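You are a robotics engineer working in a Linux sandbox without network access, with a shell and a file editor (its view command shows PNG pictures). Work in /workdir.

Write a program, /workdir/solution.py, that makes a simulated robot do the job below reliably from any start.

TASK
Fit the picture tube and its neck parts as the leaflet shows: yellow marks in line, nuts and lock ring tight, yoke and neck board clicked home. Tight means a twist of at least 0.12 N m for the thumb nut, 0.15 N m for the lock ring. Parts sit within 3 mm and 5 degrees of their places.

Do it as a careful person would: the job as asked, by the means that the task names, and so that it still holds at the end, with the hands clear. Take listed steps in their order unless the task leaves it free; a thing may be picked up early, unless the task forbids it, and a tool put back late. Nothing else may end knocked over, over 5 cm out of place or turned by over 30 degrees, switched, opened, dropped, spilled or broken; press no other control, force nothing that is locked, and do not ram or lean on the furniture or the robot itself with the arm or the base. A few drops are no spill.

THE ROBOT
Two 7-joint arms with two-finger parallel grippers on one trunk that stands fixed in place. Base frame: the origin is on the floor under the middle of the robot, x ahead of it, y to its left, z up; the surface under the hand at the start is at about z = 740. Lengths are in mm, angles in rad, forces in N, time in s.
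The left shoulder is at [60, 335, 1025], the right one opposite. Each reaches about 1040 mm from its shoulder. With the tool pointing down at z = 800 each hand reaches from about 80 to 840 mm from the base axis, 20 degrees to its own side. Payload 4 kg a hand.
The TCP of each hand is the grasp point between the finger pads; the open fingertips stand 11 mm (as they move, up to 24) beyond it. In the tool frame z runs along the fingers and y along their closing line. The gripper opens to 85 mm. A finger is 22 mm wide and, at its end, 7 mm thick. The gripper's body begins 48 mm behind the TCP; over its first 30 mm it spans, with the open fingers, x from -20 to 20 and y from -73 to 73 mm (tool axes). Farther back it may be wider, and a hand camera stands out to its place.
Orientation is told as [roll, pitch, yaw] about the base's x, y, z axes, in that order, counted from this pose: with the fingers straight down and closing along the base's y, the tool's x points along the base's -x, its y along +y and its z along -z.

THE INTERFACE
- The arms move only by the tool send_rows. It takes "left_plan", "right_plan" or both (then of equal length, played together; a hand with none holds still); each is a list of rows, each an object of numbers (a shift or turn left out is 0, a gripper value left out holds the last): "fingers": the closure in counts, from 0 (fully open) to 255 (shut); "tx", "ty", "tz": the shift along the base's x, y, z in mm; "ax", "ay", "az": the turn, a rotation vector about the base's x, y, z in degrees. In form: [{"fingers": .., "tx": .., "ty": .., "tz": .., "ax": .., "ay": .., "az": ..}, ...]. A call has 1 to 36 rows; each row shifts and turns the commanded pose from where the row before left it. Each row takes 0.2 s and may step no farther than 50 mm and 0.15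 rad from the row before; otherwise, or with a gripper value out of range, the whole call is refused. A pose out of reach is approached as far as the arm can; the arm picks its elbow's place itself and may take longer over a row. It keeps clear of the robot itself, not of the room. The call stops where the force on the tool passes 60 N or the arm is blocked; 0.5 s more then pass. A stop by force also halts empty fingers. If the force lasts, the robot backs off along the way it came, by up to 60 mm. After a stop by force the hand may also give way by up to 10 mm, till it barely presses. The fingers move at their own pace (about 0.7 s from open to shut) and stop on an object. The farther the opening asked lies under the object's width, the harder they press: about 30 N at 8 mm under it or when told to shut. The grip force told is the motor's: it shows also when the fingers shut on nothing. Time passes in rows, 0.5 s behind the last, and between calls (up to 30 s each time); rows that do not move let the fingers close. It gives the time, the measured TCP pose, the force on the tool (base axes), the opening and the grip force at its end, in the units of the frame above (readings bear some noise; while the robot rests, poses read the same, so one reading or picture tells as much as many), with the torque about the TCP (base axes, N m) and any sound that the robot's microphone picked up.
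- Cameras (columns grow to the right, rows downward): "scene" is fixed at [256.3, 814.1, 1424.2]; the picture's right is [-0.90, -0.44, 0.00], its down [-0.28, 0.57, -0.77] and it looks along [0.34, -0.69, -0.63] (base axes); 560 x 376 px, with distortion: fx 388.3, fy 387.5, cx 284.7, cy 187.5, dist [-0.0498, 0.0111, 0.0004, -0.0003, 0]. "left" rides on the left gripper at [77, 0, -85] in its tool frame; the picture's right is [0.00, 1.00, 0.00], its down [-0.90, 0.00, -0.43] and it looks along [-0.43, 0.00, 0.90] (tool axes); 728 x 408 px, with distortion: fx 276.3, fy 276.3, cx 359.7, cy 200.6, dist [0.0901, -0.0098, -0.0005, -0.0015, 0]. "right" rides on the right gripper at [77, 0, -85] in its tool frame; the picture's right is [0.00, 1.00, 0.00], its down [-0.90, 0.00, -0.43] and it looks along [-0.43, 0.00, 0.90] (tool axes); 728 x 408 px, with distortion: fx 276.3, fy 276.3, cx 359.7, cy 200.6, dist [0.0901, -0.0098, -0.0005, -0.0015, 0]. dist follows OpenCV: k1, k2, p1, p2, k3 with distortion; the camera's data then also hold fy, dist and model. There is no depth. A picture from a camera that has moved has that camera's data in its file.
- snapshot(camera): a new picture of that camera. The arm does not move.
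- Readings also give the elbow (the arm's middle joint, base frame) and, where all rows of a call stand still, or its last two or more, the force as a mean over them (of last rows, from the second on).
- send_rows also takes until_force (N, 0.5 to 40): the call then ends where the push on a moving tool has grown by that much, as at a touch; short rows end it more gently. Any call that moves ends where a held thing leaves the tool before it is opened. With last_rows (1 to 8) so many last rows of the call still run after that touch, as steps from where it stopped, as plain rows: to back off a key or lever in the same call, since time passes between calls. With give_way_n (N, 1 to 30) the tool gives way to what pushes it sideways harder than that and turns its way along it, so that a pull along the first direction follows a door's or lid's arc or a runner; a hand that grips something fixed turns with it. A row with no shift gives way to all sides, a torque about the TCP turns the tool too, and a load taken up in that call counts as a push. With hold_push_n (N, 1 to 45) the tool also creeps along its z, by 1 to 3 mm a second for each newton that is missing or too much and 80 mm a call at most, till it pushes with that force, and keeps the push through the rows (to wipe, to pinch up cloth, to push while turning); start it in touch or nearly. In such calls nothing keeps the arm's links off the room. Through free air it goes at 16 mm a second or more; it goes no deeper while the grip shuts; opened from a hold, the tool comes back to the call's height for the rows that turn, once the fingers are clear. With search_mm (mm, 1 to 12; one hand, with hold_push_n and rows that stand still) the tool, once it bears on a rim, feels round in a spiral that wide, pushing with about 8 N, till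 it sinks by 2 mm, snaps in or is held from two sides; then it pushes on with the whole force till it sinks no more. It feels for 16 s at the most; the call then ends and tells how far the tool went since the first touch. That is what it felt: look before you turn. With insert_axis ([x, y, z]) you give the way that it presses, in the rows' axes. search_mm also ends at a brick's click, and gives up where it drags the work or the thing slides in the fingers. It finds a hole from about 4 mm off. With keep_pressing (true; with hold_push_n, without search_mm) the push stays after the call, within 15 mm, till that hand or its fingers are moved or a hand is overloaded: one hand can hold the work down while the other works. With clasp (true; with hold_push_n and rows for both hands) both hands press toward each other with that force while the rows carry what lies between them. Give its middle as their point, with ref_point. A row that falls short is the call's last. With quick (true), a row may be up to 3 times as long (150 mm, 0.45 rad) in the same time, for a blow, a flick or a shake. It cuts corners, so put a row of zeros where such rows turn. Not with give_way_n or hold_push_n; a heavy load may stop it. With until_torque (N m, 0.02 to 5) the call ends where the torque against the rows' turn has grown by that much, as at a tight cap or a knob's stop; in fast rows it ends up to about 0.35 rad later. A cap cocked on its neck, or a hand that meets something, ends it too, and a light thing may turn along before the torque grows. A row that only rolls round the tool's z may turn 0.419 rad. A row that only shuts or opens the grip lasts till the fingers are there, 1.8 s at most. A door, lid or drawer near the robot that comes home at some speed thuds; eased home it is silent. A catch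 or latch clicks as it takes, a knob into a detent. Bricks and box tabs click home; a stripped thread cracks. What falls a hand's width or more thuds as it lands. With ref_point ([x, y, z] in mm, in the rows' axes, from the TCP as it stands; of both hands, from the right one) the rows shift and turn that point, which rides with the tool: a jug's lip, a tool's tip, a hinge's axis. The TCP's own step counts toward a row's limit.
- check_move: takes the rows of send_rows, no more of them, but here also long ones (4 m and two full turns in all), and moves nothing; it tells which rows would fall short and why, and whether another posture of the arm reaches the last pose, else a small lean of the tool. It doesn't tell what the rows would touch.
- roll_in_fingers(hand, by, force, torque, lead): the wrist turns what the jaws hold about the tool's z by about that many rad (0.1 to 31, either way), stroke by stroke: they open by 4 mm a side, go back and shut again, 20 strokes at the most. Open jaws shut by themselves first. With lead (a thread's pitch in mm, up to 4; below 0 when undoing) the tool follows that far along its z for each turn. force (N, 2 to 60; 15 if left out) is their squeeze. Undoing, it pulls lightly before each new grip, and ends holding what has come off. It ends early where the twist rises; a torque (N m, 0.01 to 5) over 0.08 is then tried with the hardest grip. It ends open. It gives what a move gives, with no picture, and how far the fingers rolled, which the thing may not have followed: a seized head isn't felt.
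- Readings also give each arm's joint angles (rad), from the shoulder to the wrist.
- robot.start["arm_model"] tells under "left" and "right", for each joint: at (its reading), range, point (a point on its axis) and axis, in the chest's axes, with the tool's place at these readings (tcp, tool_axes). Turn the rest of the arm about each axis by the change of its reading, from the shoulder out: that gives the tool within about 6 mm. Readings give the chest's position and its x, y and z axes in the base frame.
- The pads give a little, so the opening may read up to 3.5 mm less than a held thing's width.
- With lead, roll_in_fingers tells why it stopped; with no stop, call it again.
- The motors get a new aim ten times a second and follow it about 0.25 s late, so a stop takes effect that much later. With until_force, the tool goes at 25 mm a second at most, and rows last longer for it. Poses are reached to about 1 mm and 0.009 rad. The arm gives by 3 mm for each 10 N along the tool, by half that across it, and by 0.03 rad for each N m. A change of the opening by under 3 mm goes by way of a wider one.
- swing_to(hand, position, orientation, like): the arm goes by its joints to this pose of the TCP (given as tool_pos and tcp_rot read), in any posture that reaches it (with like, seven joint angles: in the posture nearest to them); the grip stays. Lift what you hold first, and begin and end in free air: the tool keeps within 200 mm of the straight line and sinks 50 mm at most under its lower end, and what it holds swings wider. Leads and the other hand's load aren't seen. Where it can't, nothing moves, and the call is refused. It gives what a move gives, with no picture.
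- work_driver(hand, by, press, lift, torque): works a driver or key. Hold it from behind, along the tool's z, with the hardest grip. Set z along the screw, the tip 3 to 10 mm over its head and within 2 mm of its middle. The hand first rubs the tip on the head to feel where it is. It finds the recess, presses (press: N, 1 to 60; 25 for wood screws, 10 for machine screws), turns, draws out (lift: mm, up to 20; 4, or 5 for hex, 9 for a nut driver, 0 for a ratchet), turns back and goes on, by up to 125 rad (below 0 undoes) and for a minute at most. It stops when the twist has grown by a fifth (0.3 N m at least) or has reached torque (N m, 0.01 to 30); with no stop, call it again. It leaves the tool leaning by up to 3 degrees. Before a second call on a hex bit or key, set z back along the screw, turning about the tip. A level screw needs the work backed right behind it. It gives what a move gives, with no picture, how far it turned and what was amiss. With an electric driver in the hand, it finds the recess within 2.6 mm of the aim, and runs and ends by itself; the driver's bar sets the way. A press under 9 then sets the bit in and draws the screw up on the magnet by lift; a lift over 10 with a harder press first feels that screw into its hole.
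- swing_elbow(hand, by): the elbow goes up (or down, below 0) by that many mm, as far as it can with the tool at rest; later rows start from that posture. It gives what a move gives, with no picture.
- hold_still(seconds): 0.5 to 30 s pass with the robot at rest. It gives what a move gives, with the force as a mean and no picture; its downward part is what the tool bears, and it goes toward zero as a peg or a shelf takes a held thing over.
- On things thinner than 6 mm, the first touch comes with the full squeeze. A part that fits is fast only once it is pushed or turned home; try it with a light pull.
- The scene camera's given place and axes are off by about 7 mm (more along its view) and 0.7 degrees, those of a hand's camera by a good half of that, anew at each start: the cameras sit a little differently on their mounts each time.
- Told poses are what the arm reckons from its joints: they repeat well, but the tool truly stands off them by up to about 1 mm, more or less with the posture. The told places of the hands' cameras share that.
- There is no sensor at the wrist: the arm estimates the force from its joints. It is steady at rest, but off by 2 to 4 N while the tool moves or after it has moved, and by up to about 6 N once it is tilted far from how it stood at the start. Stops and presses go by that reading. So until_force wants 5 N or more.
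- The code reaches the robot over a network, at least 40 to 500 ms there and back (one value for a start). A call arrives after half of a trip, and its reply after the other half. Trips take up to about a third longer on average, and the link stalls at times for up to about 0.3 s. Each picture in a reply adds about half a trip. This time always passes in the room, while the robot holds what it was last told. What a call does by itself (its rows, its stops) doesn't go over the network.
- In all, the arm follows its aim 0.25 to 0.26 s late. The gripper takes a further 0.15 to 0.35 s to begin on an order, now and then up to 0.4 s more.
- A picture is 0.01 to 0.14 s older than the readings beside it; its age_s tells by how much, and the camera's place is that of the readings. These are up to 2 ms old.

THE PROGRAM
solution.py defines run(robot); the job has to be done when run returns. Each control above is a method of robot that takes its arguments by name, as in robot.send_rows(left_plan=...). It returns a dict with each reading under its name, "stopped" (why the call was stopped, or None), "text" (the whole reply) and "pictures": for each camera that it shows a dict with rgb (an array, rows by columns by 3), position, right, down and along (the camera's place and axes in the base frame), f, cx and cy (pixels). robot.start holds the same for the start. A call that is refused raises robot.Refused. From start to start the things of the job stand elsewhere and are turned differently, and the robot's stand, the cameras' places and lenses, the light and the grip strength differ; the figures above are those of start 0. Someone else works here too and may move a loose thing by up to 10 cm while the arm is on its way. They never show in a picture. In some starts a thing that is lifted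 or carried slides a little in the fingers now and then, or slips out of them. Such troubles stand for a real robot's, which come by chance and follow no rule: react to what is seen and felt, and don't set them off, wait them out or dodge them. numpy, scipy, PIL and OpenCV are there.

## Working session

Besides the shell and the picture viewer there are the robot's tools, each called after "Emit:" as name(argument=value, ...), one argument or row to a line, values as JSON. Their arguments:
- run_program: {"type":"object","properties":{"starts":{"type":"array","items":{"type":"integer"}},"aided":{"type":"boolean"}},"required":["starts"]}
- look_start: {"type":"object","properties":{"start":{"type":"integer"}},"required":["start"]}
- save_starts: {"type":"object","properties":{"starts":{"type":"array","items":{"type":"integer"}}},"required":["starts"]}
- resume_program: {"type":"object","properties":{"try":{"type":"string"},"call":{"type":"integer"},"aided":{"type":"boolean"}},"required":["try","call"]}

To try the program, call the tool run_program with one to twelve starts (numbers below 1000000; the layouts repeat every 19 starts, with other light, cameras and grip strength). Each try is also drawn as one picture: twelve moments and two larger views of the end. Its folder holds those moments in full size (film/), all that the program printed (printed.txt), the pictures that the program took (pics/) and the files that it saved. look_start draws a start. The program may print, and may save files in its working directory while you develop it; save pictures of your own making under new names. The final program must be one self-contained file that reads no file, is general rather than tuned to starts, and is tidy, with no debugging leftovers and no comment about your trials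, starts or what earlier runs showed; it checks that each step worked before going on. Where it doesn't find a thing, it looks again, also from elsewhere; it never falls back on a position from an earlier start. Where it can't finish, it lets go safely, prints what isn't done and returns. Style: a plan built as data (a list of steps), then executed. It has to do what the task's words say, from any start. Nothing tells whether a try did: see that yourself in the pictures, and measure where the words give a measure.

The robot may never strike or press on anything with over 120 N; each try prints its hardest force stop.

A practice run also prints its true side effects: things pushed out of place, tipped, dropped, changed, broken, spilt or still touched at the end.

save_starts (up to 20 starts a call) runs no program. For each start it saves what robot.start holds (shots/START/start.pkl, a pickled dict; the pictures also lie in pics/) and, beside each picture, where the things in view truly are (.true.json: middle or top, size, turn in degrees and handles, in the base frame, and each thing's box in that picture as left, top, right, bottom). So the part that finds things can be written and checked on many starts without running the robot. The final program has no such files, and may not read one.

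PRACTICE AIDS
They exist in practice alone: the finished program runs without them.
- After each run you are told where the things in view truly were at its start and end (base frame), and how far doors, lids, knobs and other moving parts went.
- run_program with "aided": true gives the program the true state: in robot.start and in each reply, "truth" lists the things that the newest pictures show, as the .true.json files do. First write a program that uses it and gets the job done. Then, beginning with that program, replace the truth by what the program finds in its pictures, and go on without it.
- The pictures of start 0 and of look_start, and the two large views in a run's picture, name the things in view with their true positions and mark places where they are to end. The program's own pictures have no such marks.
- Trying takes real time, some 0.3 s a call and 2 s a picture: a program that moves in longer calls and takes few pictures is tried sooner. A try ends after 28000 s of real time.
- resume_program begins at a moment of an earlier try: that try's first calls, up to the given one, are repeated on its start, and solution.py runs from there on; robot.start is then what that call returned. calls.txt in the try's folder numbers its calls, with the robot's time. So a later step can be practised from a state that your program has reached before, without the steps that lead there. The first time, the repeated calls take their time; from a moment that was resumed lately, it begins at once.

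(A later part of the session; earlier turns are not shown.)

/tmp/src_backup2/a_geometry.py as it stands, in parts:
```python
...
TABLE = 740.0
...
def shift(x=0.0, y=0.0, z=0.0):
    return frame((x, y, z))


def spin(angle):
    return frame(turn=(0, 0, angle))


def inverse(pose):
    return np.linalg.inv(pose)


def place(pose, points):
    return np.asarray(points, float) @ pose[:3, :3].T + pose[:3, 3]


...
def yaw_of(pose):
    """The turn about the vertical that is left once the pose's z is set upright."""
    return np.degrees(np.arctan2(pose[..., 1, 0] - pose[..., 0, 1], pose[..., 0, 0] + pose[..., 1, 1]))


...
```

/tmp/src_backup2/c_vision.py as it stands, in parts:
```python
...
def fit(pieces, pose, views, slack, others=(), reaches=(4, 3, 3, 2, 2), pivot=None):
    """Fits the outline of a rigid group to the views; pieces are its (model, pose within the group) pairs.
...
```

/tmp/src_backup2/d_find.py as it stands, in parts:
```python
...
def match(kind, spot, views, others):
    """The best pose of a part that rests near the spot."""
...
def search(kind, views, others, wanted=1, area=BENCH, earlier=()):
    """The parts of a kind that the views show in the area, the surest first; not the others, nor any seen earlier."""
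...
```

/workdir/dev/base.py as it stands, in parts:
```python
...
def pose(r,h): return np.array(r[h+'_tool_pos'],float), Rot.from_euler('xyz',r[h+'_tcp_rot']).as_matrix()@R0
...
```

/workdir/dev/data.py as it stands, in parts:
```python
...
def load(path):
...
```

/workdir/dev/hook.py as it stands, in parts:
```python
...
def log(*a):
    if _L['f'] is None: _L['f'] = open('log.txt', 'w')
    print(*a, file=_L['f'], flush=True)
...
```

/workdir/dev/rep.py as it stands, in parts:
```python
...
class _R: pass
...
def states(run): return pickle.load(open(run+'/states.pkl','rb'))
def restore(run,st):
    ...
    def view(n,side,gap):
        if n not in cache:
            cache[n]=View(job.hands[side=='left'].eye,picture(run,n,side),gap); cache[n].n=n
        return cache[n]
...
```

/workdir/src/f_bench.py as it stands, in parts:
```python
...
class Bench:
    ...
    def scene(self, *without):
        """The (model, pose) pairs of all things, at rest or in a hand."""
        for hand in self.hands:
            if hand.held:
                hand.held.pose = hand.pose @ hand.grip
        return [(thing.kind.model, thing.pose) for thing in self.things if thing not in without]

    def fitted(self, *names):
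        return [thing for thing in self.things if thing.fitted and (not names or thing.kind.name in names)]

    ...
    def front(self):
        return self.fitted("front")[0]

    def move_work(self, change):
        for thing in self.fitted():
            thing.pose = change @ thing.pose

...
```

```bash
cd /workdir; cat > dev/tw2.py <<'E'
exec(open('/workdir/dev/rep.py').read())
for run in sys.argv[1:]:
    for st in [s for s in states(run) if s['tag']=='work']:
        job=restore(run,st); h=job.active; v=job.view(st['args'][0],h.side,h.gap); parts=job.fitted(*st['args'][1])
        job.move_work(shift(*job.front.pose[:2, 3], TABLE) @ spin(yaw_of(job.front.pose)) @ inverse(job.front.pose))
        f=lambda start,*r: fit([(p.kind.model,p.pose) for p in parts],start,[v],(5,5,.5,.25,.25,3),job.scene(*parts),r,shift(*parts[0].middle))
        s=f(np.eye(4),4,3,2,2); m=parts[0].middle
        if s.edges>=.97: continue
        ws=[f(shift(*o),10,8,6,4,3,2,2) for o in ((0,0),(8,0),(-8,0),(0,8),(0,-8))]
        w=max(ws,key=lambda w:w.edges)
        if w.edges>s.edges+.02 or s.edges<.55: print(run[-7:],st['n'],len(parts),'%.2f n%d'%s[1:],place(s.pose,m)-m,'| %.2f n%d'%w[1:],place(w.pose,m)-m)
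E
timeout 570 python3 dev/tw2.py runs/025_start91 runs/025_start87 runs/025_start80 runs/025_start81
```

```text
start91 98 1 0.70 n61 [-0.99 -0.3  -0.32] | 0.76 n79 [-1.93 -0.41  0.26]
start91 133 1 0.84 n56 [ 2.08 -0.47 -0.02] | 0.87 n55 [ 4.61 -0.45  0.04]
start91 141 1 0.86 n35 [ 1.74 -0.67 -0.02] | 1.00 n4 [5.34 1.11 0.03]
start91 143 1 0.31 n134 [ 0.05  2.56 -0.03] | 0.94 n131 [-5.78  1.31 -1.16]
start91 152 1 0.74 n135 [ 0.   -0.28 -0.66] | 0.99 n135 [ 0.21 -0.59 -1.3 ]
start91 286 1 0.75 n107 [-0.34  0.2  -1.26] | 0.84 n105 [-0.22  0.15 -1.75]
start91 351 1 0.95 n112 [-0.12  0.29 -0.37] | 0.97 n112 [-0.12  0.29 -0.34]
start91 448 2 0.61 n242 [-0.27 -0.45  0.12] | 0.63 n239 [-0.31 -0.47 -0.02]
start91 459 2 0.51 n352 [-0.88 -1.18 -0.2 ] | 0.50 n352 [-0.89 -1.19 -0.22]
start91 467 2 0.51 n360 [ 0.26 -1.07 -0.14] | 0.51 n359 [ 0.23 -1.07 -0.2 ]
start91 475 2 0.51 n364 [ 0.21 -1.12 -0.09] | 0.51 n362 [ 0.18 -1.13 -0.23]
start91 483 2 0.49 n371 [ 0.58 -1.35 -0.09] | 0.50 n370 [ 0.56 -1.37 -0.19]
start91 491 2 0.49 n368 [ 0.48 -1.13 -0.22] | 0.50 n367 [ 0.45 -1.13 -0.3 ]
start91 499 2 0.51 n362 [ 0.41 -0.86 -0.11] | 0.51 n362 [ 0.4  -0.88 -0.16]
start80 134 1 0.92 n199 [-0.46 -0.21 -1.4 ] | 0.95 n200 [-0.5  -0.21 -1.47]
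start80 195 1 0.86 n96 [-0.39 -0.41 -0.26] | 0.89 n96 [-0.38 -0.41 -0.27]
start80 198 1 0.88 n138 [-0.37 -0.09 -0.42] | 0.91 n138 [-0.72 -0.15 -0.84]
start80 346 2 0.55 n410 [-0.26 -0.37  0.18] | 0.56 n408 [-0.27 -0.37  0.15]
start80 407 2 0.64 n351 [ 0.16 -0.25 -0.14] | 0.67 n340 [ 0.17 -0.2  -0.24]
start80 410 2 0.62 n347 [-0.03 -0.15  0.1 ] | 0.67 n344 [-0.07  0.   -0.27]
start80 457 2 0.59 n372 [-0.1   0.28  0.57] | 0.61 n363 [-0.18  0.19 -0.46]
start81 98 1 0.74 n247 [1.03 1.31 0.57] | 0.83 n244 [1.2  1.46 0.88]
start81 447 2 0.65 n250 [ 0.23 -0.16  0.64] | 0.70 n248 [ 0.35 -0.04  0.27]
start81 456 2 0.61 n367 [ 0.36 -0.6   0.93] | 0.64 n357 [ 0.59 -0.6  -0.11]
```

```bash
cd /workdir; awk '/STEP nut 4 fit/{f=1} f{print} /STEP nut 2 tighten/{exit}' runs/025_start91/log.txt | cut -c1-230 | head -95; python3 dev/stops.py runs/025_start*/log.txt
```

```text
STEP nut 4 fit_part #105 t205
   choose left direct=True lean 0 heading 284>285 strain 0.00 0.36 cpu0.2
   #106 212.5 send_ l n28 [-49.4 466.9  25.4  -1.9  -1.7 180.5] f74  -> [535.2 472.  859.2] [  -0.1    0.1 -104.2] F[-1.5  0.8  0.5] T[0.0, -0.23, -0.16] g59.9/0 q[  2  39  30  93 -22  55 -40]  
   sight @107 nut [535.1 471.8 749. ] y-0.0 t0.0 | err [0.1 0.8 0. ] dy0 truetilt 0 foot 740.0 moved [1.3 0. ] 0.92(c0.95 e0.95) 0.92(c0.94 e0.96) 0.61(c0.77 e0.58) 0.81(c0.91 e0.79) cpu0.7
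   choose left direct=True lean 0 heading 284>285 strain 0.00 0.36 cpu0.2
   #108 216.3 send_ l n8 [ -0.1  -0.2 -65.9  -0.1  -0.1  44.2] f154  -> [535.6 471.7 792. ] [  0.    0.2 -60.1] F[0.4 0.8 0.3] T[-0.03, -0.1, -0.08] g34.0/0 q[  6  47  37  96 -35  49 -74]  
   sight @109 nut [534.9 471.6 749. ] y0.0 t0.0 | err [-0.1  0.6  0. ] dy0 truetilt 0 foot 740.0 moved [0.3 0. ] 0.95(c0.97 e0.95) 0.96(c0.98 e0.97) 0.79(c0.94 e0.67) 0.56(c0.82 e0.36) cpu0.6
   grasp
   #110 218.3 send_ l n1 [-0.7 -0.2  1.3 -0.  -0.   0. ]  -> [534.7 471.6 794. ] [  0.1   0.1 -60.1] F[-1.  -0.9 -0.2] T[0.18, -0.31, -0.06] g34.0/0 q[  6  47  37  96 -35  49 -74]  
   #111 220.2 send_ l n5 [  0.2  -0.1 -20.7  -0.    0.   -0. ] {'until_force': 8} -> [534.1 472.1 773.3] [  0.1   0.2 -60.1] F[-0.6 -1.9 -0.2] T[0.44, -0.07, -0.01] g34.0/0 q[  5  48  36  97 -36  47 -73]  
   #112 221.8 send_ l n1 [0 0 0 0 0 0] f255  -> [534.7 471.4 773.2] [  0.2   0.1 -60.1] F[-1.3  0.   1.4] T[0.13, -0.21, -0.01] g15.5/23 q[  5  48  36  97 -37  47 -73]  
   #113 223.4 send_ l n4 [ 0.  0. 25. -0.  0. -0.]  -> [534.4 470.8 798.2] [  0.2   0.1 -60.1] F[-0.9 -0.8 -0.8] T[0.17, -0.24, 0.05] g15.5/23 q[  6  46  37  96 -35  50 -74]  
   put
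   #114 227.1 send_ l n14 [ 179.2 -306.2   35.1    0.     0.1  -30.1]  -> [712.5 165.5 832.1] [  0.    0.2 -90. ] F[-0.2  0.6  0.2] T[-0.13, -0.16, -0.04] g15.5/22 q[ 24  63  32  45 -29  78 -92]  
   check_held @115 nut [712.3 165.6 808.1] y-29.9 t1.2 | err [-0.7  0.6 -0.9] dy0 truetilt 1 foot 800.0 change [-0.2  0.1  0.2] [1.  0.1 0. ] 0.98(c0.99 e0.97) cpu0.1
   check_work @115 front [649.1  60.3 758.5] y-90.0 t0.2 | err [-0.9  0.3 -1.5] dy0 truetilt 0 foot 740.0 change [-0.1  0.2 -0.4] [-0.2 -0.3  0.1] e0.85 n146 cpu0.1
   #116 228.7 send_ l n1 [ 0.6  0.3  0.6 -1.3 -0.4 -0.1]  -> [713.5 165.4 833.6] [  0.4  -1.4 -90.1] F[ 0.8 -1.5  0.9] T[0.2, 0.04, 0.02] g15.5/23 q[ 24  63  32  46 -30  77 -91]  
   #117 230.3 send_ l n4 [ -0.4   0.5 -15.9   0.    0.   -0. ] {'until_force': 7} -> [713.5 165.9 817.2] [  0.3  -1.4 -90.1] F[-0.7  0.5  1. ] T[0.02, -0.18, -0.07] g15.5/22 q[ 24  63  31  47 -30  75 -90]  
   check_held @118 nut [713.1 165.6 792.7] y-30.0 t0.4 | err [-0.9  0.6 -0.3] dy0 truetilt 2 foot 784.0 change [-0.3  0.3 -0.5] [ 0.1 -0.1  0. ] 0.98(c0.98 e1.00) cpu0.1
   check_work @118 front [649.1  60.2 758.5] y-90.0 t0.2 | err [-0.9  0.2 -1.5] dy-0 truetilt 0 foot 740.0 change [ 0.1 -0.1 -0. ] [ 0.  -0.1 -0. ] e0.95 n128 cpu0.1
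   #119 232.0 send_ l n1 [ 0.  -0.4  1.1  0.   0.  -0. ]  -> [713.7 165.7 818.9] [  0.4  -1.4 -90.1] F[-1.6 -0.6 -0.8] T[0.2, -0.29, -0.1] g15.5/23 q[ 24  63  31  47 -30  75 -90]  
   #120 233.0 send_ l n1 [-0.2 -0.2 -0.6  0.   0.  -0. ]  -> [713.7 165.7 818.8] [  0.4  -1.4 -90.1] F[ 0.3 -1.  -1.4] T[0.24, -0.02, -0.1] g15.5/23 q[ 24  63  31  47 -30  75 -90]  
   #121 234.0 send_ l n1 [-0.2 -0.2 -0.5  0.   0.  -0. ]  -> [712.9 164.8 817.5] [  0.3  -1.4 -90.1] F[-0.1 -0.5  1. ] T[0.13, -0.1, -0.09] g15.5/23 q[ 24  63  31  47 -30  75 -90]  
   #122 236.0 send_ l n5 [  0.    0.  -17.2   0.    0.   -0. ] {'until_force': 6} -> [713.7 165.9 806.2] [  0.5  -1.4 -90.1] F[-1.3 -0.2  1.2] T[0.03, -0.29, -0.07] g15.5/23 q[ 24  64  31  48 -30  73 -90] STOP stopped in row 5 (le
   #123 237.6 send_ l n1 [0 0 0 0 0 0] f154  -> [713.3 165.4 805.9] [  0.4  -1.4 -90.1] F[ 0.5  0.6 -0.5] T[-0.13, 0.02, -0.1] g33.7/0 q[ 24  64  31  48 -30  73 -90]  
   #124 238.9 send_ l n2 [ 0.  0. 28.  0.  0. -0.]  -> [712.5 165.5 834.2] [  0.5  -1.4 -90.1] F[-0.5 -0.3 -0.5] T[0.02, -0.14, -0.11] g33.7/0 q[ 24  62  31  46 -30  76 -91]  
   check_work @125 front [649.3  60.3 758.3] y-89.9 t0.2 | err [-0.7  0.3 -1.7] dy0 truetilt 0 foot 740.0 change [ 0.1  0.1 -0.2] [-0.   0.1  0.1] e0.96 n168 cpu0.1
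   check_seated @125 nut [713.3 165.3 780.4] y-29.9 t0.2 | err [-0.7  0.3 -1.6] dy0 truetilt 0 foot 773.0 0.97(c0.97 e1.00) off [0.2 0.6] turned -0.0 cpu0.2
STEP front within reach draw_near #125 t239
   #126 247.7 send_ l n36 [-183.2 -105.2  235.8    2.4   -2.1 -220.2] f0  -> [ 530.6   61.1 1069.5] [-0.2  0.  49.6] F[-0.6 -0.3  1.2] T[0.13, -0.08, -0.05] g84.7/0 q[26 33 -7 57  4 90 98]  
   #128 251.8 send_ l n14 [ -1.3  -0.8   0.5  -0.    0.2 100.1] f0  -> [ 529.    59.4 1069.8] [  0.    0.  149.8] F[-0.5 -0.4  0.7] T[0.12, -0.16, -0.06] g84.7/0 q[37 33 15 58 -8 90  6]  
   #130 256.0 send_ l n14 [ 0.3  0.9  0.2 -0.   0.  99.9] f0  -> [ 528.6   60.7 1069.4] [   0.     0.  -110.1] F[-0.9 -1.5 -1. ] T[0.27, -0.15, -0.1] g84.7/0 q[ 47  35  37  59 -20  92 -87]  
   slide
   #132 261.0 send_ l n16 [ 100.7  123.2 -268.    -0.1   -0.2  -69.8] f206  -> [630.7 184.4 802.3] [   0.2    0.  -179.8] F[ 1.  -0.1  1.1] T[0.02, 0.01, -0.04] g15.9/0 q[ 23  52  18  73 -17  57  -3]  
   check_work @133 front [651.4  59.8 759.6] y-89.7 t0.0 | err [ 1.4 -0.2 -0.4] dy0 truetilt 0 foot 740.0 change [ 2.  -0.5  1.3] [0.2 0.1 0.3] e0.84 n56 cpu0.1
   #134 262.6 send_ l n1 [ 0.2 -1.1  0.7  0.   0.  -0. ]  -> [630.2 182.4 802.6] [   0.2    0.  -179.9] F[ 1.1  0.  -1. ] T[0.01, 0.18, -0.01] g15.9/0 q[ 23  52  18  73 -17  57  -3]  
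   #135 263.6 send_ l n1 [ 0.7  0.9  0.4  0.   0.  -0. ]  -> [631.2 183.4 802.5] [   0.2    0.  -179.9] F[-1.6 -0.7  0. ] T[0.15, -0.27, -0.05] g15.9/0 q[ 23  52  18  73 -17  57  -3]  
   #136 265.6 send_ l n6 [ -0.3  -0.1 -29.5   0.    0.   -0. ] {'until_force': 8} -> [630.9 183.5 773.1] [   0.2    0.  -179.9] F[-1.   0.5  0.7] T[-0.1, -0.21, 0.06] g15.9/0 q[ 23  54  17  74 -17  54  -3]  
   #137 267.0 send_ l n1 [0 0 0 0 0 0] f255  -> [630.8 183.3 773.4] [  0.2   0.  179.9] F[ 0.  -1.6 -0.5] T[0.1, -0.26, 0.21] g3.3/19 q[ 23  54  17  74 -17  54  -2]  
   #138 270.4 send_ l n13 [-5. 50.  0.  0. -0. -0.] {'until_force': 30} -> [625.5 228.3 773.6] [  0.5   0.1 179.3] F[ 0.8 -5.5 -2.4] T[0.01, 0.2, -0.08] g3.0/19 q[ 19  53  17  78 -18  52   4]  
   #139 272.6 send_ l n1 [0 0 0 0 0 0] f206  -> [625.6 228.3 773.6] [  0.4   0.1 179.3] F[ 1.5 -1.   0.2] T[0.19, 0.14, 0.06] g15.9/0 q[ 19  53  17  78 -18  52   4]  
   #140 273.6 send_ l n1 [ 0.  0. 30.  0.  0.  0.]  -> [625.4 233.7 803.2] [  0.2   0.1 179.8] F[-0.5 -0.4 -0.7] T[0.14, -0.14, 0.09] g15.9/0 q[ 19  50  18  77 -17  55   3]  
   check_work @141 front [647.8 104.1 759.6] y-89.8 t0.0 | err [ 4.8 -0.9 -0.4] dy1 truetilt 0 foot 740.0 change [ 1.8 -0.7  0. ] [ 0.   0.  -0.1] e0.86 n35 cpu0.1
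STEP nut 1 tighten #141 t274
   #142 280.7 send_ l n23 [  86.8 -184.5   25.1    0.1    0.3  106.6] f154  -> [711.6  48.7 828.3] [ -0.1   0.2 -73.8] F[ 0.2 -1.4 -1.3] T[0.18, -0.03, 0.0] g34.0/0 q[  30   72   35   25  -33   88 -122]  
   check_work SETBACK the front isn't where it was @143  (np.float64(0.5307692307692308), 130)
   check_seated SETBACK the front isn't where it was @143  (np.float64(0.5307692307692308), 130)
   find_work
   #144 289.4 send_ l n36 [-113.7   74.1  261.7   -0.4    0.3 -210.4]  -> [ 598.6  120.7 1090.4] [-0.1 -0.4 75.8] F[0.  0.3 0.5] T[0.15, -0.12, -0.01] g34.0/0 q[24 39  8 41 -5 99 85]  
   #145 290.6 send_ l n1 [-0.9  1.2  0.  -0.  -0.  -7.3]  -> [ 597.7  121.7 1090.3] [-0.1 -0.3 69. ] F[ 0.1 -0.7  0.8] T[0.23, -0.04, -0.04] g34.0/0 q[24 39  6 42 -4 99 92]  
   #147 294.3 send_ l n12 [-0.7  2.3 -0.3 -0.4  0.  89.6]  -> [ 596.6  123.8 1090.2] [ -0.1   0.  158.8] F[-0.1 -1.2  1.8] T[0.26, -0.1, 0.1] g34.0/0 q[ 30  39  24  43 -15 100   8]  
   #149 298.1 send_ l n12 [ 0.4  0.2 -0.2 -0.1 -0.  89.8]  -> [ 596.2  124.  1089.8] [   0.3    0.1 -111.5] F[-0.4 -1.4  0.8] T[0.3, -0.11, 0.07] g34.0/0 q[ 36  41  41  45 -26 101 -76]  
   #151 303.6 send_ l n13 [ 109.   -74.6 -261.5   -0.1    0.3   37.6] f154  -> [706.6  50.5 828.1] [ -0.1   0.1 -74.1] F[-0.6  0.   2. ] T[0.08, -0.06, -0.09] g34.0/0 q[  32   71   41   29  -39   87 -119]  
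   check_work @152 front [641.9 105.2 758.9] y-90.8 t0.3 | err [-1.1  0.2 -1.1] dy0 truetilt 0 foot 740.0 change [-0.  -0.2 -0.5] [ 0.3 -0.1  0.1] e0.74 n135 cpu0.1
   check_seated @152 nut [705.3  49.1 781. ] y-0.8 t0.3 | err [-0.7  0.1 -1. ] dy-0 truetilt 0 foot 773.0 0.96(c0.99 e0.95) off [0.2 0.4] turned -0.0 cpu0.2
   #153 305.3 send_ l n1 [-1.3 -1.7 -0.7 -0.  -0.   0. ]  -> [704.2  47.9 827.5] [ -0.1   0.  -74.1] F[0.  0.4 0.2] T[0.01, 0.02, -0.04] g34.0/0 q[  32   70   41   30  -38   86 -119]  
   #154 306.3 send_ l n1 [ 1.1  1.  -0.1  0.  -0.   0. ]  -> [705.1  49.  828. ] [  0.    0.  -74.1] F[-0.5  0.1  0.7] T[0.03, -0.07, 0.02] g34.0/0 q[  32   70   41   30  -39   86 -119]  
   #155 307.6 send_ l n1 [ 0.1 -0.2 -0.6 -0.   0.   0. ]  -> [706.1  47.8 827.4] [  0.    0.  -74.1] F[-2.1  1.1 -0.3] T[-0.11, -0.31, 0.0] g34.0/0 q[  32   71   41   29  -39   87 -119]  
   #156 309.4 send_ l n5 [  0.   0. -22.  -0.   0.   0.] {'until_force': 8} -> [705.7  47.9 805.3] [ -0.1   0.  -74.1] F[0.1 1.  0. ] T[-0.11, 0.04, -0.09] g34.0/0 q[  32   72   41   31  -39   84 -118]  
   screw
   #157 310.8 send_ l n1 [0 0 0 0 0 0] f180  -> [705.8  48.1 805.5] [ -0.1   0.  -74.1] F[-0.9  0.6  0.2] T[-0.05, -0.16, -0.09] g24.8/0 q[  32   72   41   31  -39   84 -118]  
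   #158 316.9 send_ l n14 [   0.     0.    -0.6    0.     0.  -280. ] f255 {'until_torque': 0.25} -> [706.2  49.  805. ] [-0.1 -0.1  5.8] F[-0.3  1.3 -0.7] T[0.05, -0.22, 0.08] g15.5/23 q[ 15  75 -45  29  44  84 139]  
   #159 323.1 send_ l n13 [  0.    0.    0.    0.    0.  280.2] f180  -> [705.9  48.7 805.4] [  0.    0.  -73.9] F[ 0.7  1.4 -0.4] T[-0.22, 0.02, 0.06] g24.8/0 q[  31   71   34   31  -33   83 -120]  
   #160 330.0 send_ l n14 [   0.     0.    -0.6    0.     0.  -280. ] f255 {'until_torque': 0.25} -> [705.9  49.  804.6] [-0.2  0.   6.1] F[-0.5 -0.7  0.2] T[0.19, -0.1, -0.03] g14.8/24 q[ 15  74 -45  30  43  84 139]  
   #161 336.4 send_ l n13 [  0.   0.   0.   0.   0. 280.] f180  -> [705.8  48.3 805.6] [  0.1   0.2 -74.1] F[-0.4  0.3  1.1] T[0.01, -0.15, -0.03] g25.2/0 q[  31   71   34   31  -32   83 -120]  
   #162 344.0 send_ l n14 [   0.     0.    -0.6    0.     0.  -280. ] f255 {'until_torque': 0.25} -> [705.8  48.9 806. ] [-0.1  0.   5.8] F[-1.3 -0.5  1.7] T[0.14, -0.19, -0.03] g14.8/22 q[ 15  74 -45  29  43  84 139]  
   #163 350.1 send_ l n13 [  0.    0.    0.    0.    0.  280.2] f180  -> [706.   48.6 805.1] [  0.    0.  -73.8] F[-0.6  0.  -0.7] T[0.11, -0.08, -0.06] g25.2/0 q[  32   71   36   31  -35   83 -120]  
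   #164 357.1 send_ l n14 [   0.     0.    -0.6    0.     0.  -280. ] f255 {'until_torque': 0.25} -> [705.8  49.  804.6] [-0.2  0.   6.1] F[-0.3 -0.4  0.5] T[0.08, -0.06, 0.05] g14.8/23 q[ 14  75 -50  29  48  85 138]  
   #165 363.2 send_ l n13 [  0.    0.    0.    0.    0.  279.9] f180  -> [705.5  48.3 806.6] [  0.    0.  -73.9] F[-0.6 -0.6  0.7] T[0.25, 0.04, -0.02] g25.2/0 q[  33   72   46   31  -44   85 -117]  
   #166 370.1 send_ l n14 [   0.     0.    -0.6    0.     0.  -280. ] f255 {'until_torque': 0.25} -> [706.1  48.8 805.3] [0.  0.  5.9] F[-1.3 -0.1 -0.5] T[0.03, -0.27, -0.01] g14.8/23 q[ 15  74 -43  29  41  84 139]  
   #167 376.3 send_ l n13 [  0.    0.    0.    0.    0.  280.1] f180  -> [705.7  48.6 806.7] [  0.   -0.1 -73.9] F[ 0.  -0.1  0.3] T[0.18, -0.06, 0.05] g25.2/0 q[  34   73   48   32  -46   85 -117]  
   #168 382.4 send_ l n14 [   0.     0.    -0.6    0.     0.  -280. ] f255 {'until_torque': 0.25} -> [706.   48.9 805.8] [-0.1 -0.1  6.3] F[0.  0.7 0.3] T[-0.1, -0.17, 0.1] g14.8/23 q[ 14  76 -52  29  50  86 137]  
   #169 389.4 send_ l n13 [  0.    0.    0.    0.    0.  279.7] f180  -> [706.2  49.  804.8] [  0.   -0.2 -74.2] F[-1.2  0.5  0.7] T[-0.05, -0.19, 0.06] g25.2/0 q[  32   71   37   31  -35   83 -119]  
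   #170 396.2 send_ l n14 [   0.     0.    -0.6    0.     0.  -280. ] f255 {'until_torque': 0.25} -> [705.7  49.  804.3] [ 0.  -0.2  5.7] F[ 1.3 -0.5  0.7] T[0.09, 0.15, 0.0] g14.8/22 q[ 14  76 -54  30  52  86 137]  
   #171 403.0 send_ l n13 [  0.    0.    0.    0.    0.  280.2] f180  -> [706.2  48.6 804.9] [  0.   0. -74.] F[-0.1 -0.3 -0.2] T[-0.01, -0.04, -0.04] g25.2/0 q[  33   73   46   31  -44   85 -117]  
   #172 410.6 send_ l n29 [   0.     0.    -0.6    0.     0.  -280. ] f255 {'until_torque': 0.25} -> [705.8  49.1 804.5] [-0.2 -0.1  6.8] F[-0.7  0.   0.8] T[0.16, 0.01, 0.13] g15.2/23 q[ 26  69  11  31 -10  80 153] STOP stopped i
   #173 416.9 send_ l n13 [  0.    0.    0.    0.    0.  279.2] f180  -> [706.   48.8 804.7] [ -0.2  -0.2 -73.8] F[-0.4 -0.1  0.5] T[0.11, -0.17, 0.0] g25.2/0 q[  33   72   46   31  -43   85 -117]  
   #174 419.2 send_ l n4 [  0.   0.  -0.   0.   0. -11.] f255 {'until_torque': 0.25} -> [705.9  49.3 804.3] [ -0.3  -0.2 -84.1] F[ 0.4 -0.2 -0.1] T[0.04, 0.12, 0.12] g15.2/23 q[  33   73   47   31  -44   85 -107] STOP stopped in r
   #175 420.6 send_ l n1 [0 0 0 0 0 0] f180  -> [705.9  49.3 804.4] [ -0.3  -0.2 -84.1] F[-0.2 -1.3 -0.8] T[0.2, -0.02, 0.05] g25.2/0 q[  33   73   47   31  -44   85 -107]  
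   #176 423.0 send_ l n4 [  0.   0.   0.   0.   0. -11.] f255 {'until_torque': 0.25} -> [705.9  49.4 804.3] [ -0.2  -0.2 -94.9] F[ 0.4 -1.4 -0.6] T[0.39, -0.05, 0.14] g15.5/23 q[ 33  72  45  31 -43  85 -96]  
   #177 424.4 send_ l n1 [0 0 0 0 0 0] f180  -> [705.9  49.4 804.3] [ -0.2  -0.2 -95. ] F[-1.  -0.1 -0.6] T[0.18, -0.21, 0.04] g24.8/0 q[ 33  72  45  31 -43  85 -96]  
   #178 426.8 send_ l n4 [  0.   0.   0.   0.   0. -11.] f255 {'until_torque': 0.25} -> [706.   49.5 804.3] [  -0.2   -0.1 -105.9] F[ 0.7 -0.7  1. ] T[0.29, 0.06, 0.09] g15.9/23 q[ 33  72  44  31 -41  85 -86]  
   #179 428.2 send_ l n1 [0 0 0 0 0 0] f180  -> [705.8  49.2 804.3] [  -0.2   -0.1 -106. ] F[-0.3 -2.4  0.4] T[0.46, -0.04, -0.03] g24.8/0 q[ 33  72  44  31 -41  85 -86]  
   #180 430.2 send_ l n4 [  0.   0.   0.   0.   0. -11.] f255 {'until_torque': 0.25} -> [706.   49.3 804.3] [  -0.2    0.  -117. ] F[ 0.9  1.8 -0.6] T[-0.12, -0.14, -0.08] g15.5/23 q[ 32  72  42  31 -40  84 -75]  
   #181 431.6 send_ l n1 [0 0 0 0 0 0] f180  -> [705.9  49.1 804.3] [  -0.2   -0.3 -117. ] F[ 0.   0.1 -0.8] T[0.08, 0.01, -0.08] g24.8/0 q[ 32  72  42  31 -40  85 -75]  
   #182 433.6 send_ l n4 [  0.   0.   0.   0.   0. -11.] f255 {'until_torque': 0.25} -> [706.1  49.2 804.3] [  -0.3   -0.2 -128.2] F[-0.3 -2.   0.2] T[0.38, -0.2, 0.0] g14.8/23 q[ 32  72  40  30 -38  85 -65]  
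   #183 435.4 send_ l n1 [0 0 0 0 0 0] f180  -> [706.1  49.2 804.2] [  -0.3   -0.2 -128.2] F[-1.4 -0.4  0.5] T[0.15, -0.32, -0.06] g25.2/0 q[ 32  72  40  30 -39  85 -65]  
   #184 437.6 send_ l n4 [  0.   0.   0.   0.   0. -11.] f255 {'until_torque': 0.25} -> [706.2  49.1 804.2] [  -0.3   -0.2 -138.7] F[-0.3  0.8 -0.3] T[-0.15, -0.05, 0.14] g15.5/23 q[ 32  72  39  30 -37  84 -54]  
   #185 439.1 send_ l n1 [0 0 0 0 0 0] f154  -> [706.2  49.1 804.3] [  -0.3   -0.2 -139.1] F[-0.5 -0.4  0.6] T[0.09, -0.05, -0.04] g33.7/0 q[ 32  72  39  30 -37  84 -54]  
   #186 440.3 send_ l n2 [ 0.  0. 25. -0. -0. -0.]  -> [705.5  49.3 829.9] [  -0.2   -0.2 -139.1] F[-1.   0.3 -1.4] T[-0.03, -0.23, -0.07] g33.7/0 q[ 31  71  39  28 -36  87 -55]  
   check_work @187 front [642.2 106.2 759.6] y-90.8 t0.0 | err [-0.8  1.2 -0.4] dy0 truetilt 0 foot 740.0 change [0.3 0.9 0.5] [-0.3  0.1 -0. ] e0.99 n115 cpu0.1
   check_seated @187 nut [705.6  50.2 776.9] y-0.8 t0.0 | err [-0.4  1.2 -0.1] dy-0 truetilt 0 foot 768.0 0.96(c0.96 e1.00) off [0.8 0.2] turned 0.0 cpu0.2
STEP nut 2 tighten #187 t440
== runs/025_start80/log.txt
STEP nut 1 tighten : [@2208 178/266 T -0.12>-0.09>0.00] [@2209 2/11 T 0.00>0.02>-0.01] [@2214 4/11 T -0.01>0.06>0.00]  total 2214  768.0
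STEP nut 2 tighten : [@2194 166/225 T 0.06>-0.12>0.03] [@2195 1/11 T 0.03>0.01>0.03] [@2197 2/11 T 0.03>0.04>0.04]  total 2197  768.0
STEP nut 3 tighten : [@2156 173/220 T -0.01>-0.23>-0.12] [@2177 10/128 T -0.06>-0.01>0.03] [@2185 8/11 T 0.03>0.12>0.13] [@2229 2/11 T -0.06>0.06>-0.02] [@2230 1/11 T -0.02>0.11>0.11]  total 2230  768.0
STEP nut 4 tighten : [@2227 163/231 T -0.04>-0.09>-0.09] [@2231 3/11 T -0.09>-0.04>-0.04] [@2233 2/11 T -0.04>-0.02>-0.14]  total 2233  768.0
STEP lock ring tighten : [@1087 186/224 T -0.08>-0.31>-0.02] [@1089 2/8 T -0.02>-0.24>0.03] [@1090 1/8 T 0.03>-0.23>-0.05]  total 1090  886.0
== runs/025_start81/log.txt
STEP nut 1 tighten : [@2209 182/225 T -0.09>-0.14>-0.04] [@2212 3/11 T -0.04>-0.08>-0.03] [@2219 7/11 T -0.03>-0.07>-0.02]  total 2219  768.0
STEP nut 2 tighten : [@2234 159/220 T -0.05>-0.11>0.03] [@2236 1/11 T 0.03>-0.04>-0.12] [@2239 3/11 T -0.12>-0.11>0.03]  total 2239  768.0
STEP nut 3 tighten : [@2212 146/229 T 0.00>-0.10>-0.06] [@2214 3/11 T -0.06>-0.05>-0.03] [@2215 1/11 T -0.03>-0.16>-0.03]  total 2215  768.0
STEP nut 4 tighten : [@2163 181/220 T 0.03>0.07>0.05] [@2164 1/11 T 0.05>0.07>0.11] [@2166 2/11 T 0.11>-0.05>0.11]  total 2166  768.0
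STEP lock ring tighten : [@1089 188/224 T -0.01>-0.35>0.05] [@1091 2/8 T 0.05>-0.24>-0.04] [@1092 1/8 T -0.04>-0.26>0.03]  total 1092  886.0
== runs/025_start87/log.txt
STEP nut 1 tighten : [@2346 7/11 T 0.02>-0.06>-0.03]  total 2357  768.0
STEP nut 2 tighten : [@2305 9/11 T 0.01>0.04>0.06] [@2382 1/11 T 0.02>0.04>0.02] [@2384 3/11 T 0.02>0.14>0.11]  total 2384  768.0
STEP nut 3 tighten : [@2142 20/175 T 0.02>0.09>0.05] [@2144 2/11 T 0.05>0.02>-0.03] [@2148 5/11 T -0.03>0.09>0.07]  total 2148  768.0
STEP nut 4 tighten : [@2313 8/11 T -0.07>0.10>0.04] [@2362 5/11 T -0.03>-0.10>-0.17] [@2368 6/11 T -0.17>-0.09>-0.10]  total 2368  768.0
== runs/025_start91/log.txt
STEP nut 1 tighten : [@2240 279/280 T -0.04>0.13>-] [@2250 10/11 T 0.00>0.12>0.05]  total 2304  768.0
STEP nut 2 tighten : [@2248 97/146 T 0.00>0.00>-0.04]  total 2302  768.0
STEP nut 3 tighten : [@2276 18/39 T -0.02>-0.03>0.02] [@2314 4/11 T -0.03>0.11>0.08]  total 2367  768.0
STEP nut 4 tighten :  total 2391  768.0
```

```bash
cd /workdir; ls exp dev; grep -l roll_in_fingers exp/* dev/* runs/*/calls.txt 2>/dev/null; for f in $(grep -l roll_in_fingers runs/*/calls.txt); do d=$(dirname $f); echo == $d; grep roll_in $f | cut -c1-200 | head -8; grep -i -E 'roll|twist' $d/printed.txt | cut -c1-330 | head -14; done
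```

```text
dev:
base.py
build.py
cal1.pkl
cal2.pkl
chaos.py
data.py
dims.py
drop.py
hook.py
kin0.py
last.sh
lf0.png
lf1.png
lf2.png
lf3.png
lf4.png
lf5.png
lf6.png
lf7.png
lf8.png
lf9.png
lib.py
m1.py
m2.py
m3.py
measure.py
mont.py
mounts.pkl
rep.py
sheet0.png
sheet1.png
stops.py
strokes.sh
t1.py
t2.py
t3.py
t4.py
t5.py
t6.py
tab.py
tc.py
tf.py
tg.py
th.py
tp.py
track.py
tw.py
tw2.py
v.png
v2.png

exp:
common.py
e1.py
e2.py
e3.py
e4.py
e5.py
e6.py
e7.py
exp/e2.py
exp/e3.py
exp/e6.py
runs/009_start4/calls.txt
runs/010_start4/calls.txt
runs/013_start4/calls.txt
== runs/009_start4
39 80.2 s roll_in_fingers
41 119.8 s roll_in_fingers
43 152.8 s roll_in_fingers
roll t 80.2 [454.9 133.9 805.9] [ 0.06  0.   38.39] F [ 0.83 -0.31  0.79] T [0.07, -0.19, -0.04] gap 44.5 0.2 stop None ['fingers rolled: 6.283', 'strokes: 4']
roll t 119.8 [454.6 133.5 805.9] [ 0.29  0.29 37.82] F [ 1.05 -0.48 -0.75] T [0.31, -0.01, 0.14] gap 44.5 0.0 stop None ['fingers rolled: 6.283', 'strokes: 4']
roll t 152.8 [455.8 134.4 805.7] [ 0.29  0.29 37.59] F [ 0.53 -2.01 -0.32] T [0.38, -0.28, -0.12] gap 24.0 0.1 stop None ['fingers rolled: 6.283', 'strokes: 4']
== runs/010_start4
39 80.2 s roll_in_fingers
41 119.8 s roll_in_fingers
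43 152.8 s roll_in_fingers
46 222.4 s roll_in_fingers
48 261.0 s roll_in_fingers
roll t 222.4 [454.5 133.5 804.4] [  0.06   0.4  -63.83] F [ 1.95 -0.44  0.85] T [0.1, 0.2, -0.01] gap 42.9 0.1 stop None ['fingers rolled: 14.312', 'strokes: 6']
roll t 261.0 [454.5 132.9 802.9] [ 0.29 -0.06 76.78] F [ 1.27  1.4  -0.24] T [-0.15, -0.02, -0.03] gap 22.7 0.0 stop the twist at the wrist rose to the torque asked for ['fingers rolled: 4.52', 'strokes: 4', 'stopped: the twist at the wrist rose to the torque asked for']
== runs/013_start4
163 268.3 s roll_in_fingers
roll t 268.3 [519.5  54.2 910.3] [-0.29 -0.23 74.2 ] F [ 0.62 -0.63 -0.16] T [0.13, 0.05, -0.07] gap 58.9 0.1 stop the twist at the wrist rose to the torque asked for ['fingers rolled: 0.0', 'strokes: 2', 'stopped: the twist at the wrist rose to the torque asked for']
```

```bash
cd /workdir; grep -n roll_in exp/*.py | cut -c1-260; cat runs/010_start4/printed.txt | cut -c1-260 | tail -20; cat exp/common.py | head -50; awk '/STEP nut 4 tighten/{f=1} f{print} /STEP yoke/{exit}' runs/025_start91/log.txt | cut -c1-200 | tail -32
```

```text
exp/e2.py:14:        L.call('roll_in_fingers',hand='left',by=6.28,force=15,torque=0.2,lead=1.0); rep(L,'roll'); show(snap(L,'nut_roll%d'%i),'nut')
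exp/e3.py:4:        L.call('roll_in_fingers',hand='left',by=31,force=15,torque=0.2,lead=0.8); rep(L,'roll'); show([t for t in things(snap(L,'nut_roll%d'%i),'nut') if t['centre'][2]>770],'nut')
exp/e6.py:16:    R.call('roll_in_fingers',hand='right',by=1.0,force=15,torque=0.2,lead=1.5); rep(R,'roll')
roll t 222.4 [454.5 133.5 804.4] [  0.06   0.4  -63.83] F [ 1.95 -0.44  0.85] T [0.1, 0.2, -0.01] gap 42.9 0.1 stop None ['fingers rolled: 14.312', 'strokes: 6']
   TRUTH {'name': 'thumb nut', 'centre': [454.0, 134.0, 778.0], 'yaw': 139.0, 'tilt': 0, 'foot_top_z': [769.0, 787.0]}
roll t 261.0 [454.5 132.9 802.9] [ 0.29 -0.06 76.78] F [ 1.27  1.4  -0.24] T [-0.15, -0.02, -0.03] gap 22.7 0.0 stop the twist at the wrist rose to the torque asked for ['fingers rolled: 4.52', 'strokes: 4', 'stopped: the twist at the wrist rose to the torque 
   TRUTH {'name': 'thumb nut', 'centre': [454.0, 134.0, 777.0], 'yaw': -126.0, 'tilt': 0, 'foot_top_z': [768.0, 786.0]}
import pickle
np.set_printoptions(suppress=True,precision=2,linewidth=200)
def counts(gap): return float(np.interp(gap,[0,8.4,18.1,32.2,45.2,58.2,72.2,85.3],[255,230,200,160,120,80,40,0]))
def rep(h,tag):
    r=h.reply; s=h.side
    extra=[l for l in r['text'].split('\n') if not l.startswith(('left_','right_','time','chest','truth')) and l.strip()]
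    print(tag,'t',r['time'],h.pose[:3,3],np.degrees(r[s+'_tcp_rot']),'F',h.force,'T',r[s+'_wrist_torque'],'gap',h.gap,r[s+'_grip_force'],'stop',r['stopped'],[e[:300] for e in extra])
def fingers(h,c):
    aim=h.aim; h.call('send_rows',**{h.side+'_plan':[{'fingers':c}]}); h.aim=aim
def settle(h,goal):
    h.move(goal)
    for i in range(3):
        d,a=apart(h.pose,goal)
        if d<0.7 and a<0.45: break
        t=goal@inverse(h.pose); g=h.aim.copy(); g[:3,:3]=t[:3,:3]@g[:3,:3]; g[:3,3]+=goal[:3,3]-h.pose[:3,3]; h.move(g)
def truth(robot,cam='scene'):
    r=robot.snapshot(camera=cam); return r['truth']
def show(T,*names):
    for t in (T['things'] if isinstance(T,dict) else T):
        if any(n in t['name'] for n in names): print('   TRUTH',{k:v for k,v in t.items() if k not in('box','size')})
def things(T,name): return [t for t in (T['things'] if isinstance(T,dict) else T) if name in t['name']]
def snap(h,name):
    q=h.robot.snapshot(camera=h.side); q['read']={k:v for k,v in h.reply.items() if k not in('pictures','truth')}
    pickle.dump(q,open(name+'.pkl','wb')); return q.get('truth')
def hands(robot):
    robot.start.setdefault('pictures',{})
    for s in('left','right'):
        if s not in robot.start['pictures']: robot.start['pictures'][s]=robot.snapshot(camera=s)['pictures'][s]
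    if 'left_tool_pos' not in robot.start: robot.start.update({k:v for k,v in robot.hold_still(seconds=0.5).items() if k!='pictures'})
    return Hand(robot,'left'),Hand(robot,'right')
def still(h,n=1,**kw): return h.call('send_rows',**{h.side+'_plan':[{}]*n},**kw)
def near(T,name,xy,r=30): return [t for t in things(T,name) if np.hypot(*(np.array(t['centre'][:2])-xy))<r]
def tip(g): return finger_tip(g)+0.3
def twist(h,deg,per=24,pitch=0,pre=(),post=(),**kw):
    n=int(np.ceil(abs(deg)/per)); rows=list(pre)+[{'az':deg/n,'tz':pitch*deg/n/360}]*n+list(post)
    return h.call('send_rows',**{h.side+'_plan':rows},**kw)
   #322 834.6 send_ l n7 [   0.     0.    -0.3    0.     0.  -115. ] f255 {'until_torque': 0.25} -> [707.3 209.5 805. ] [   0.     0.2 -156. ] F[ 0.2 -0.3 -0.2] T[0.12, 0.0, -0.07] g15.9/23 q[  2  63 
   #323 837.5 send_ l n6 [  0.   0.   0.   0.   0. 115.] f180  -> [706.9 209.4 804.5] [  0.3   0.1 -40.6] F[-0.8 -0.1  0.4] T[0.08, -0.1, -0.02] g25.2/0 q[  30   68   56   53  -51   79 -127]  
   #324 840.6 send_ l n7 [   0.     0.    -0.3    0.     0.  -115. ] f255 {'until_torque': 0.25} -> [707.  209.4 805. ] [   0.1    0.2 -155.9] F[ 0.7 -0.2  1. ] T[0.04, -0.1, 0.02] g14.8/22 q[  2  63 
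   #325 843.5 send_ l n6 [  0.    0.    0.    0.    0.  114.9] f180  -> [707.  209.6 805. ] [  0.2   0.1 -40.7] F[-0.4 -0.2  0.2] T[0.12, 0.04, -0.14] g25.2/0 q[  30   68   56   53  -51   79 -126]  
   #326 846.6 send_ l n7 [   0.     0.    -0.3    0.     0.  -115. ] f255 {'until_torque': 0.25} -> [707.  209.5 804.5] [   0.2    0.4 -155.9] F[1.2 0.6 1.6] T[-0.21, 0.04, 0.11] g15.9/23 q[  2  62 -2
   #327 849.5 send_ l n6 [  0.    0.    0.    0.    0.  114.9] f180  -> [706.9 209.4 804.9] [  0.2   0.2 -40.9] F[0.3 0.2 0.1] T[-0.12, 0.04, 0.04] g25.2/0 q[  29   68   56   53  -51   79 -127]  
   #328 854.0 send_ l n13 [   0.     0.    -0.3    0.     0.  -115. ] f255 {'until_torque': 0.25} -> [707.  209.6 804. ] [   0.2    0.4 -156.1] F[-1.9  1.4  0.8] T[-0.21, -0.26, -0.03] g14.8/23 q[ 24 
   #329 858.2 send_ l n6 [  0.    0.    0.    0.    0.  115.2] f180  -> [706.8 209.9 804.5] [  0.3   0.2 -40.7] F[ 0.2 -1.7  0.2] T[0.24, 0.01, 0.04] g25.2/0 q[  31   70   61   53  -56   81 -125]  
   #330 862.6 send_ l n12 [   0.     0.    -0.2    0.     0.  -100. ] f255 {'until_torque': 0.25} -> [706.5 209.3 804.4] [   0.2    0.2 -140.6] F[ 1.2  0.1 -0.2] T[0.04, 0.02, -0.06] g15.2/23 q[ 27  6
   #331 864.3 send_ l n1 [0 0 0 0 0 0] f180  -> [706.5 209.4 804.4] [   0.3    0.2 -140.7] F[ 0.1 -0.2 -0.9] T[0.1, -0.13, -0.06] g25.2/0 q[ 27  65  46  53 -43  75 -29]  
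   #332 866.3 send_ l n4 [  0.   0.   0.   0.   0. -11.] f255 {'until_torque': 0.25} -> [706.6 209.4 804.4] [   0.2    0.2 -151.3] F[-0.6 -0.8  0.1] T[0.07, -0.16, 0.19] g15.2/22 q[ 26  65  44  53 -41
   #333 869.6 send_ l n6 [  0.    0.    0.    0.    0.  110.4] f180  -> [706.9 209.2 804.1] [  0.3   0.1 -41.4] F[ 1.3  0.1 -0.2] T[0.02, 0.15, -0.1] g25.2/0 q[  31   70   63   53  -58   82 -124]  
   #334 872.0 send_ l n4 [  0.   0.   0.   0.   0. -11.] f255 {'until_torque': 0.25} -> [706.6 209.5 804.3] [  0.2   0.2 -52.5] F[-0.1  0.1 -0.1] T[-0.01, -0.09, -0.08] g15.2/22 q[  31   70   61   53 
   #335 873.4 send_ l n1 [0 0 0 0 0 0] f180  -> [706.6 209.5 804.4] [  0.2   0.2 -52.5] F[-0.3  0.2 -0.7] T[-0.01, -0.13, -0.04] g25.2/0 q[  31   70   61   53  -56   81 -113]  
   #336 875.5 send_ l n4 [  0.   0.   0.   0.   0. -11.] f255 {'until_torque': 0.25} -> [706.5 209.8 804.4] [  0.2   0.2 -63.1] F[ 1.6 -0.7 -0.3] T[0.21, 0.11, 0.06] g15.2/23 q[  30   69   59   53  -5
   #337 876.9 send_ l n1 [0 0 0 0 0 0] f180  -> [706.5 209.8 804.4] [  0.2   0.2 -63.2] F[ 0.5 -0.9  1.9] T[0.23, 0.0, -0.11] g25.2/0 q[  30   69   59   53  -54   80 -103]  
   #338 879.3 send_ l n4 [  0.   0.   0.   0.   0. -11.] f255 {'until_torque': 0.25} -> [706.5 210.1 804.4] [  0.    0.3 -74.2] F[-2.5  0.4  0.5] T[0.28, -0.03, 0.05] g15.9/23 q[ 30  69  58  53 -52  8
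   #339 880.7 send_ l n1 [0 0 0 0 0 0] f180  -> [706.7 209.8 804.5] [  0.1   0.3 -74.2] F[-0.1 -0.6  0.6] T[0.18, 0.03, -0.06] g24.8/0 q[ 30  69  58  53 -52  80 -93]  
   #340 882.7 send_ l n4 [  0.   0.   0.   0.   0. -11.] f255 {'until_torque': 0.25} -> [706.7 209.8 804.4] [  0.    0.3 -85.3] F[-0.2  1.1  1.3] T[-0.08, -0.08, 0.03] g15.9/23 q[ 30  68  57  53 -52  
   #341 884.1 send_ l n1 [0 0 0 0 0 0] f180  -> [706.7 209.8 804.4] [  0.    0.3 -85.3] F[-0.2  0.8  1.8] T[-0.05, -0.05, -0.01] g24.8/0 q[ 30  68  57  53 -52  80 -82]  
   #342 886.2 send_ l n4 [  0.   0.   0.   0.   0. -11.] f255 {'until_torque': 0.25} -> [706.7 209.5 804.4] [  0.    0.3 -96.3] F[ 0.4 -1.6  0.3] T[0.2, -0.02, -0.09] g15.2/23 q[ 29  68  55  53 -50  7
   #343 887.6 send_ l n1 [0 0 0 0 0 0] f180  -> [706.7 209.5 804.5] [  0.    0.3 -96.3] F[-0.1 -1.1  0.3] T[0.15, -0.08, -0.06] g25.2/0 q[ 29  68  55  53 -50  79 -71]  
   #344 889.6 send_ l n4 [  0.   0.   0.   0.   0. -11.] f255 {'until_torque': 0.25} -> [706.8 209.7 804.5] [   0.     0.4 -107.3] F[ 1.2  0.5 -0.4] T[0.02, 0.06, 0.11] g15.2/23 q[ 29  67  53  53 -48 
   #345 891.0 send_ l n1 [0 0 0 0 0 0] f180  -> [706.8 209.7 804.5] [   0.     0.4 -107.4] F[1.3 0.8 0.3] T[-0.02, 0.14, 0.02] g25.2/0 q[ 29  67  53  53 -48  78 -61]  
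   #346 893.5 send_ l n4 [  0.   0.   0.   0.   0. -11.] f255 {'until_torque': 0.25} -> [706.8 210.  804.4] [   0.3    0.5 -118.3] F[0.5 0.2 0.2] T[0.23, -0.32, 0.05] g15.5/23 q[ 29  67  52  54 -48  7
   #347 895.0 send_ l n1 [0 0 0 0 0 0] f180  -> [706.7 209.5 804.2] [   0.1    0.  -118.3] F[ 0.2 -1.9  0.2] T[0.37, -0.03, 0.01] g24.8/0 q[ 28  67  52  53 -48  77 -50]  
   #348 897.5 send_ l n4 [  0.   0.   0.   0.   0. -11.] f255 {'until_torque': 0.25} -> [706.6 209.3 804.3] [   0.1    0.  -129.4] F[ 0.  -0.5 -0.2] T[0.14, -0.17, 0.03] g15.9/23 q[ 28  66  50  53 -46
   #349 899.0 send_ l n1 [0 0 0 0 0 0] f154  -> [706.6 209.4 804.3] [   0.1    0.1 -129.4] F[0.2 1.6 0.1] T[-0.15, -0.15, -0.02] g34.0/0 q[ 28  66  50  53 -46  77 -40]  
   #350 900.2 send_ l n2 [ 0.  0. 25. -0.  0. -0.]  -> [706.7 210.  830.3] [   0.2    0.1 -129.4] F[-0.4  0.7 -1.4] T[-0.11, -0.14, 0.07] g34.0/0 q[ 28  64  50  52 -45  79 -40]  
   check_work @351 front [640.5 106.2 759.2] y-91.0 t0.2 | err [-0.5  0.2 -0.8] dy0 truetilt 0 foot 740.0 change [-0.2  0.2  0.9] [ 0.1 -0.   0.3] e0.95 n112 cpu0.1
   check_seated @351 nut [706.4 210.  776.4] y-31.0 t0.2 | err [-0.6 -0.  -0.6] dy0 truetilt 0 foot 768.0 0.93(c0.95 e0.94) off [0.4 0.3] turned 0.0 cpu0.2
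STEP yoke fit_part #351 t900
```

```bash
cd /workdir; ls runs/025_start91/pics | head -8; cat > dev/turns.py <<'E'
import sys,glob,json,re,numpy as np
for run in sys.argv[1:]:
    shots=[int(l.split()[0]) for l in open(run+'/calls.txt') if 'snapshot' in l]
    files=sorted((f for f in glob.glob(run+'/pics/*.true.json') if '/000_' not in f),key=lambda f:int(f.split('/')[-1].split('_')[0]))
    if len(files)!=len(shots): print(run,'no truth',len(files)); continue
    T={n:json.load(open(f)) for n,f in zip(shots,files)}
    out=[];step=None;g=0
    for l in open(run+'/log.txt'):
        if l.startswith('STEP'): step=l.split()[1:4] if 'tighten' in l else None; ys=[]
        m=re.search(r' g[\d.]+/(\d+)',l)
        if m and step and 'until_torque' in l: g=m[1]
        m=re.match(r'\s+check_seated @(\d+) (nut|lock ring) \[([^\]]*)\]',l)
        if m and step:
            t=T[int(m[1])]; t=t['things'] if isinstance(t,dict) else t; c=np.array(m[3].split(),float)
            t=min((x for x in t if m[2] in x['name']),key=lambda x:np.linalg.norm(c-x['centre'])); ys.append(t['yaw'])
            if len(ys)==2: out.append('%s %d (N%s)'%(m[2][:3],(ys[0]-ys[1])%360+(1800 if m[2]=='nut' else 720),g))
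    print(run,out)
E
python3 dev/turns.py runs/02[015]_*
```

```text
000_left.json
000_left.png
000_right.json
000_right.png
000_scene.json
000_scene.png
007_right.json
007_right.png
runs/020_start39 no truth 0
runs/020_start63 no truth 0
runs/021_start30 no truth 0
runs/021_start32 no truth 0
runs/021_start35 no truth 0
runs/021_start41 no truth 0
runs/025_start80 no truth 0
runs/025_start81 no truth 0
runs/025_start87 no truth 0
runs/025_start91 no truth 0
```

```bash
cd /workdir; cat > solution.py <<'E'
import numpy as np
def run(robot):
    def go(rows, **k):
        r = robot.send_rows(left_plan=rows, **k); return r
    def yaw():
        T = robot.snapshot(camera='left')['truth']; T = T['things'] if isinstance(T, dict) else T
        t = min((x for x in T if 'nut' in x['name']), key=lambda x: np.hypot(x['centre'][0] - 706, x['centre'][1] - 49))
        return t['yaw'], t['foot_top_z'][0], {k: v for k, v in t.items() if k not in ('name', 'centre', 'yaw', 'tilt', 'foot_top_z', 'box', 'size')}
    def show(tag, r):
        print(tag, 'tool %.1f' % np.degrees(r['left_tcp_rot'][2]), 'Tz', r['left_wrist_torque'][2], 'gap', r['left_finger_gap'], r['left_grip_force'], r['stopped'] and r['stopped'][:40], yaw())
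    for c in (200, 215, 230, 240, 248, 253, 254, 255):
        go([{'fingers': 180}]); r = go([{'fingers': c}]); r = go([{}] * 3); print('counts', c, r['left_finger_gap'], r['left_grip_force'])
    show('start', r)
    r = go([{'az': -10}] * 12); show('120', r)
    for i in range(14):
        r = go([{'az': -3}] * 4); show('step', r)
    r = go([{'fingers': 180}] + [{'az': 20}] * 7); show('back', r)
    for tq in (0.12, 0.2, 0.3):
        r = robot.roll_in_fingers(hand='left', by=0.6, force=60, torque=tq)
        show('roll %s' % tq, r); print([l for l in r['text'].split('\n') if 'roll' in l or 'stop' in l or 'stroke' in l])
E
```

```text
(no output)
```

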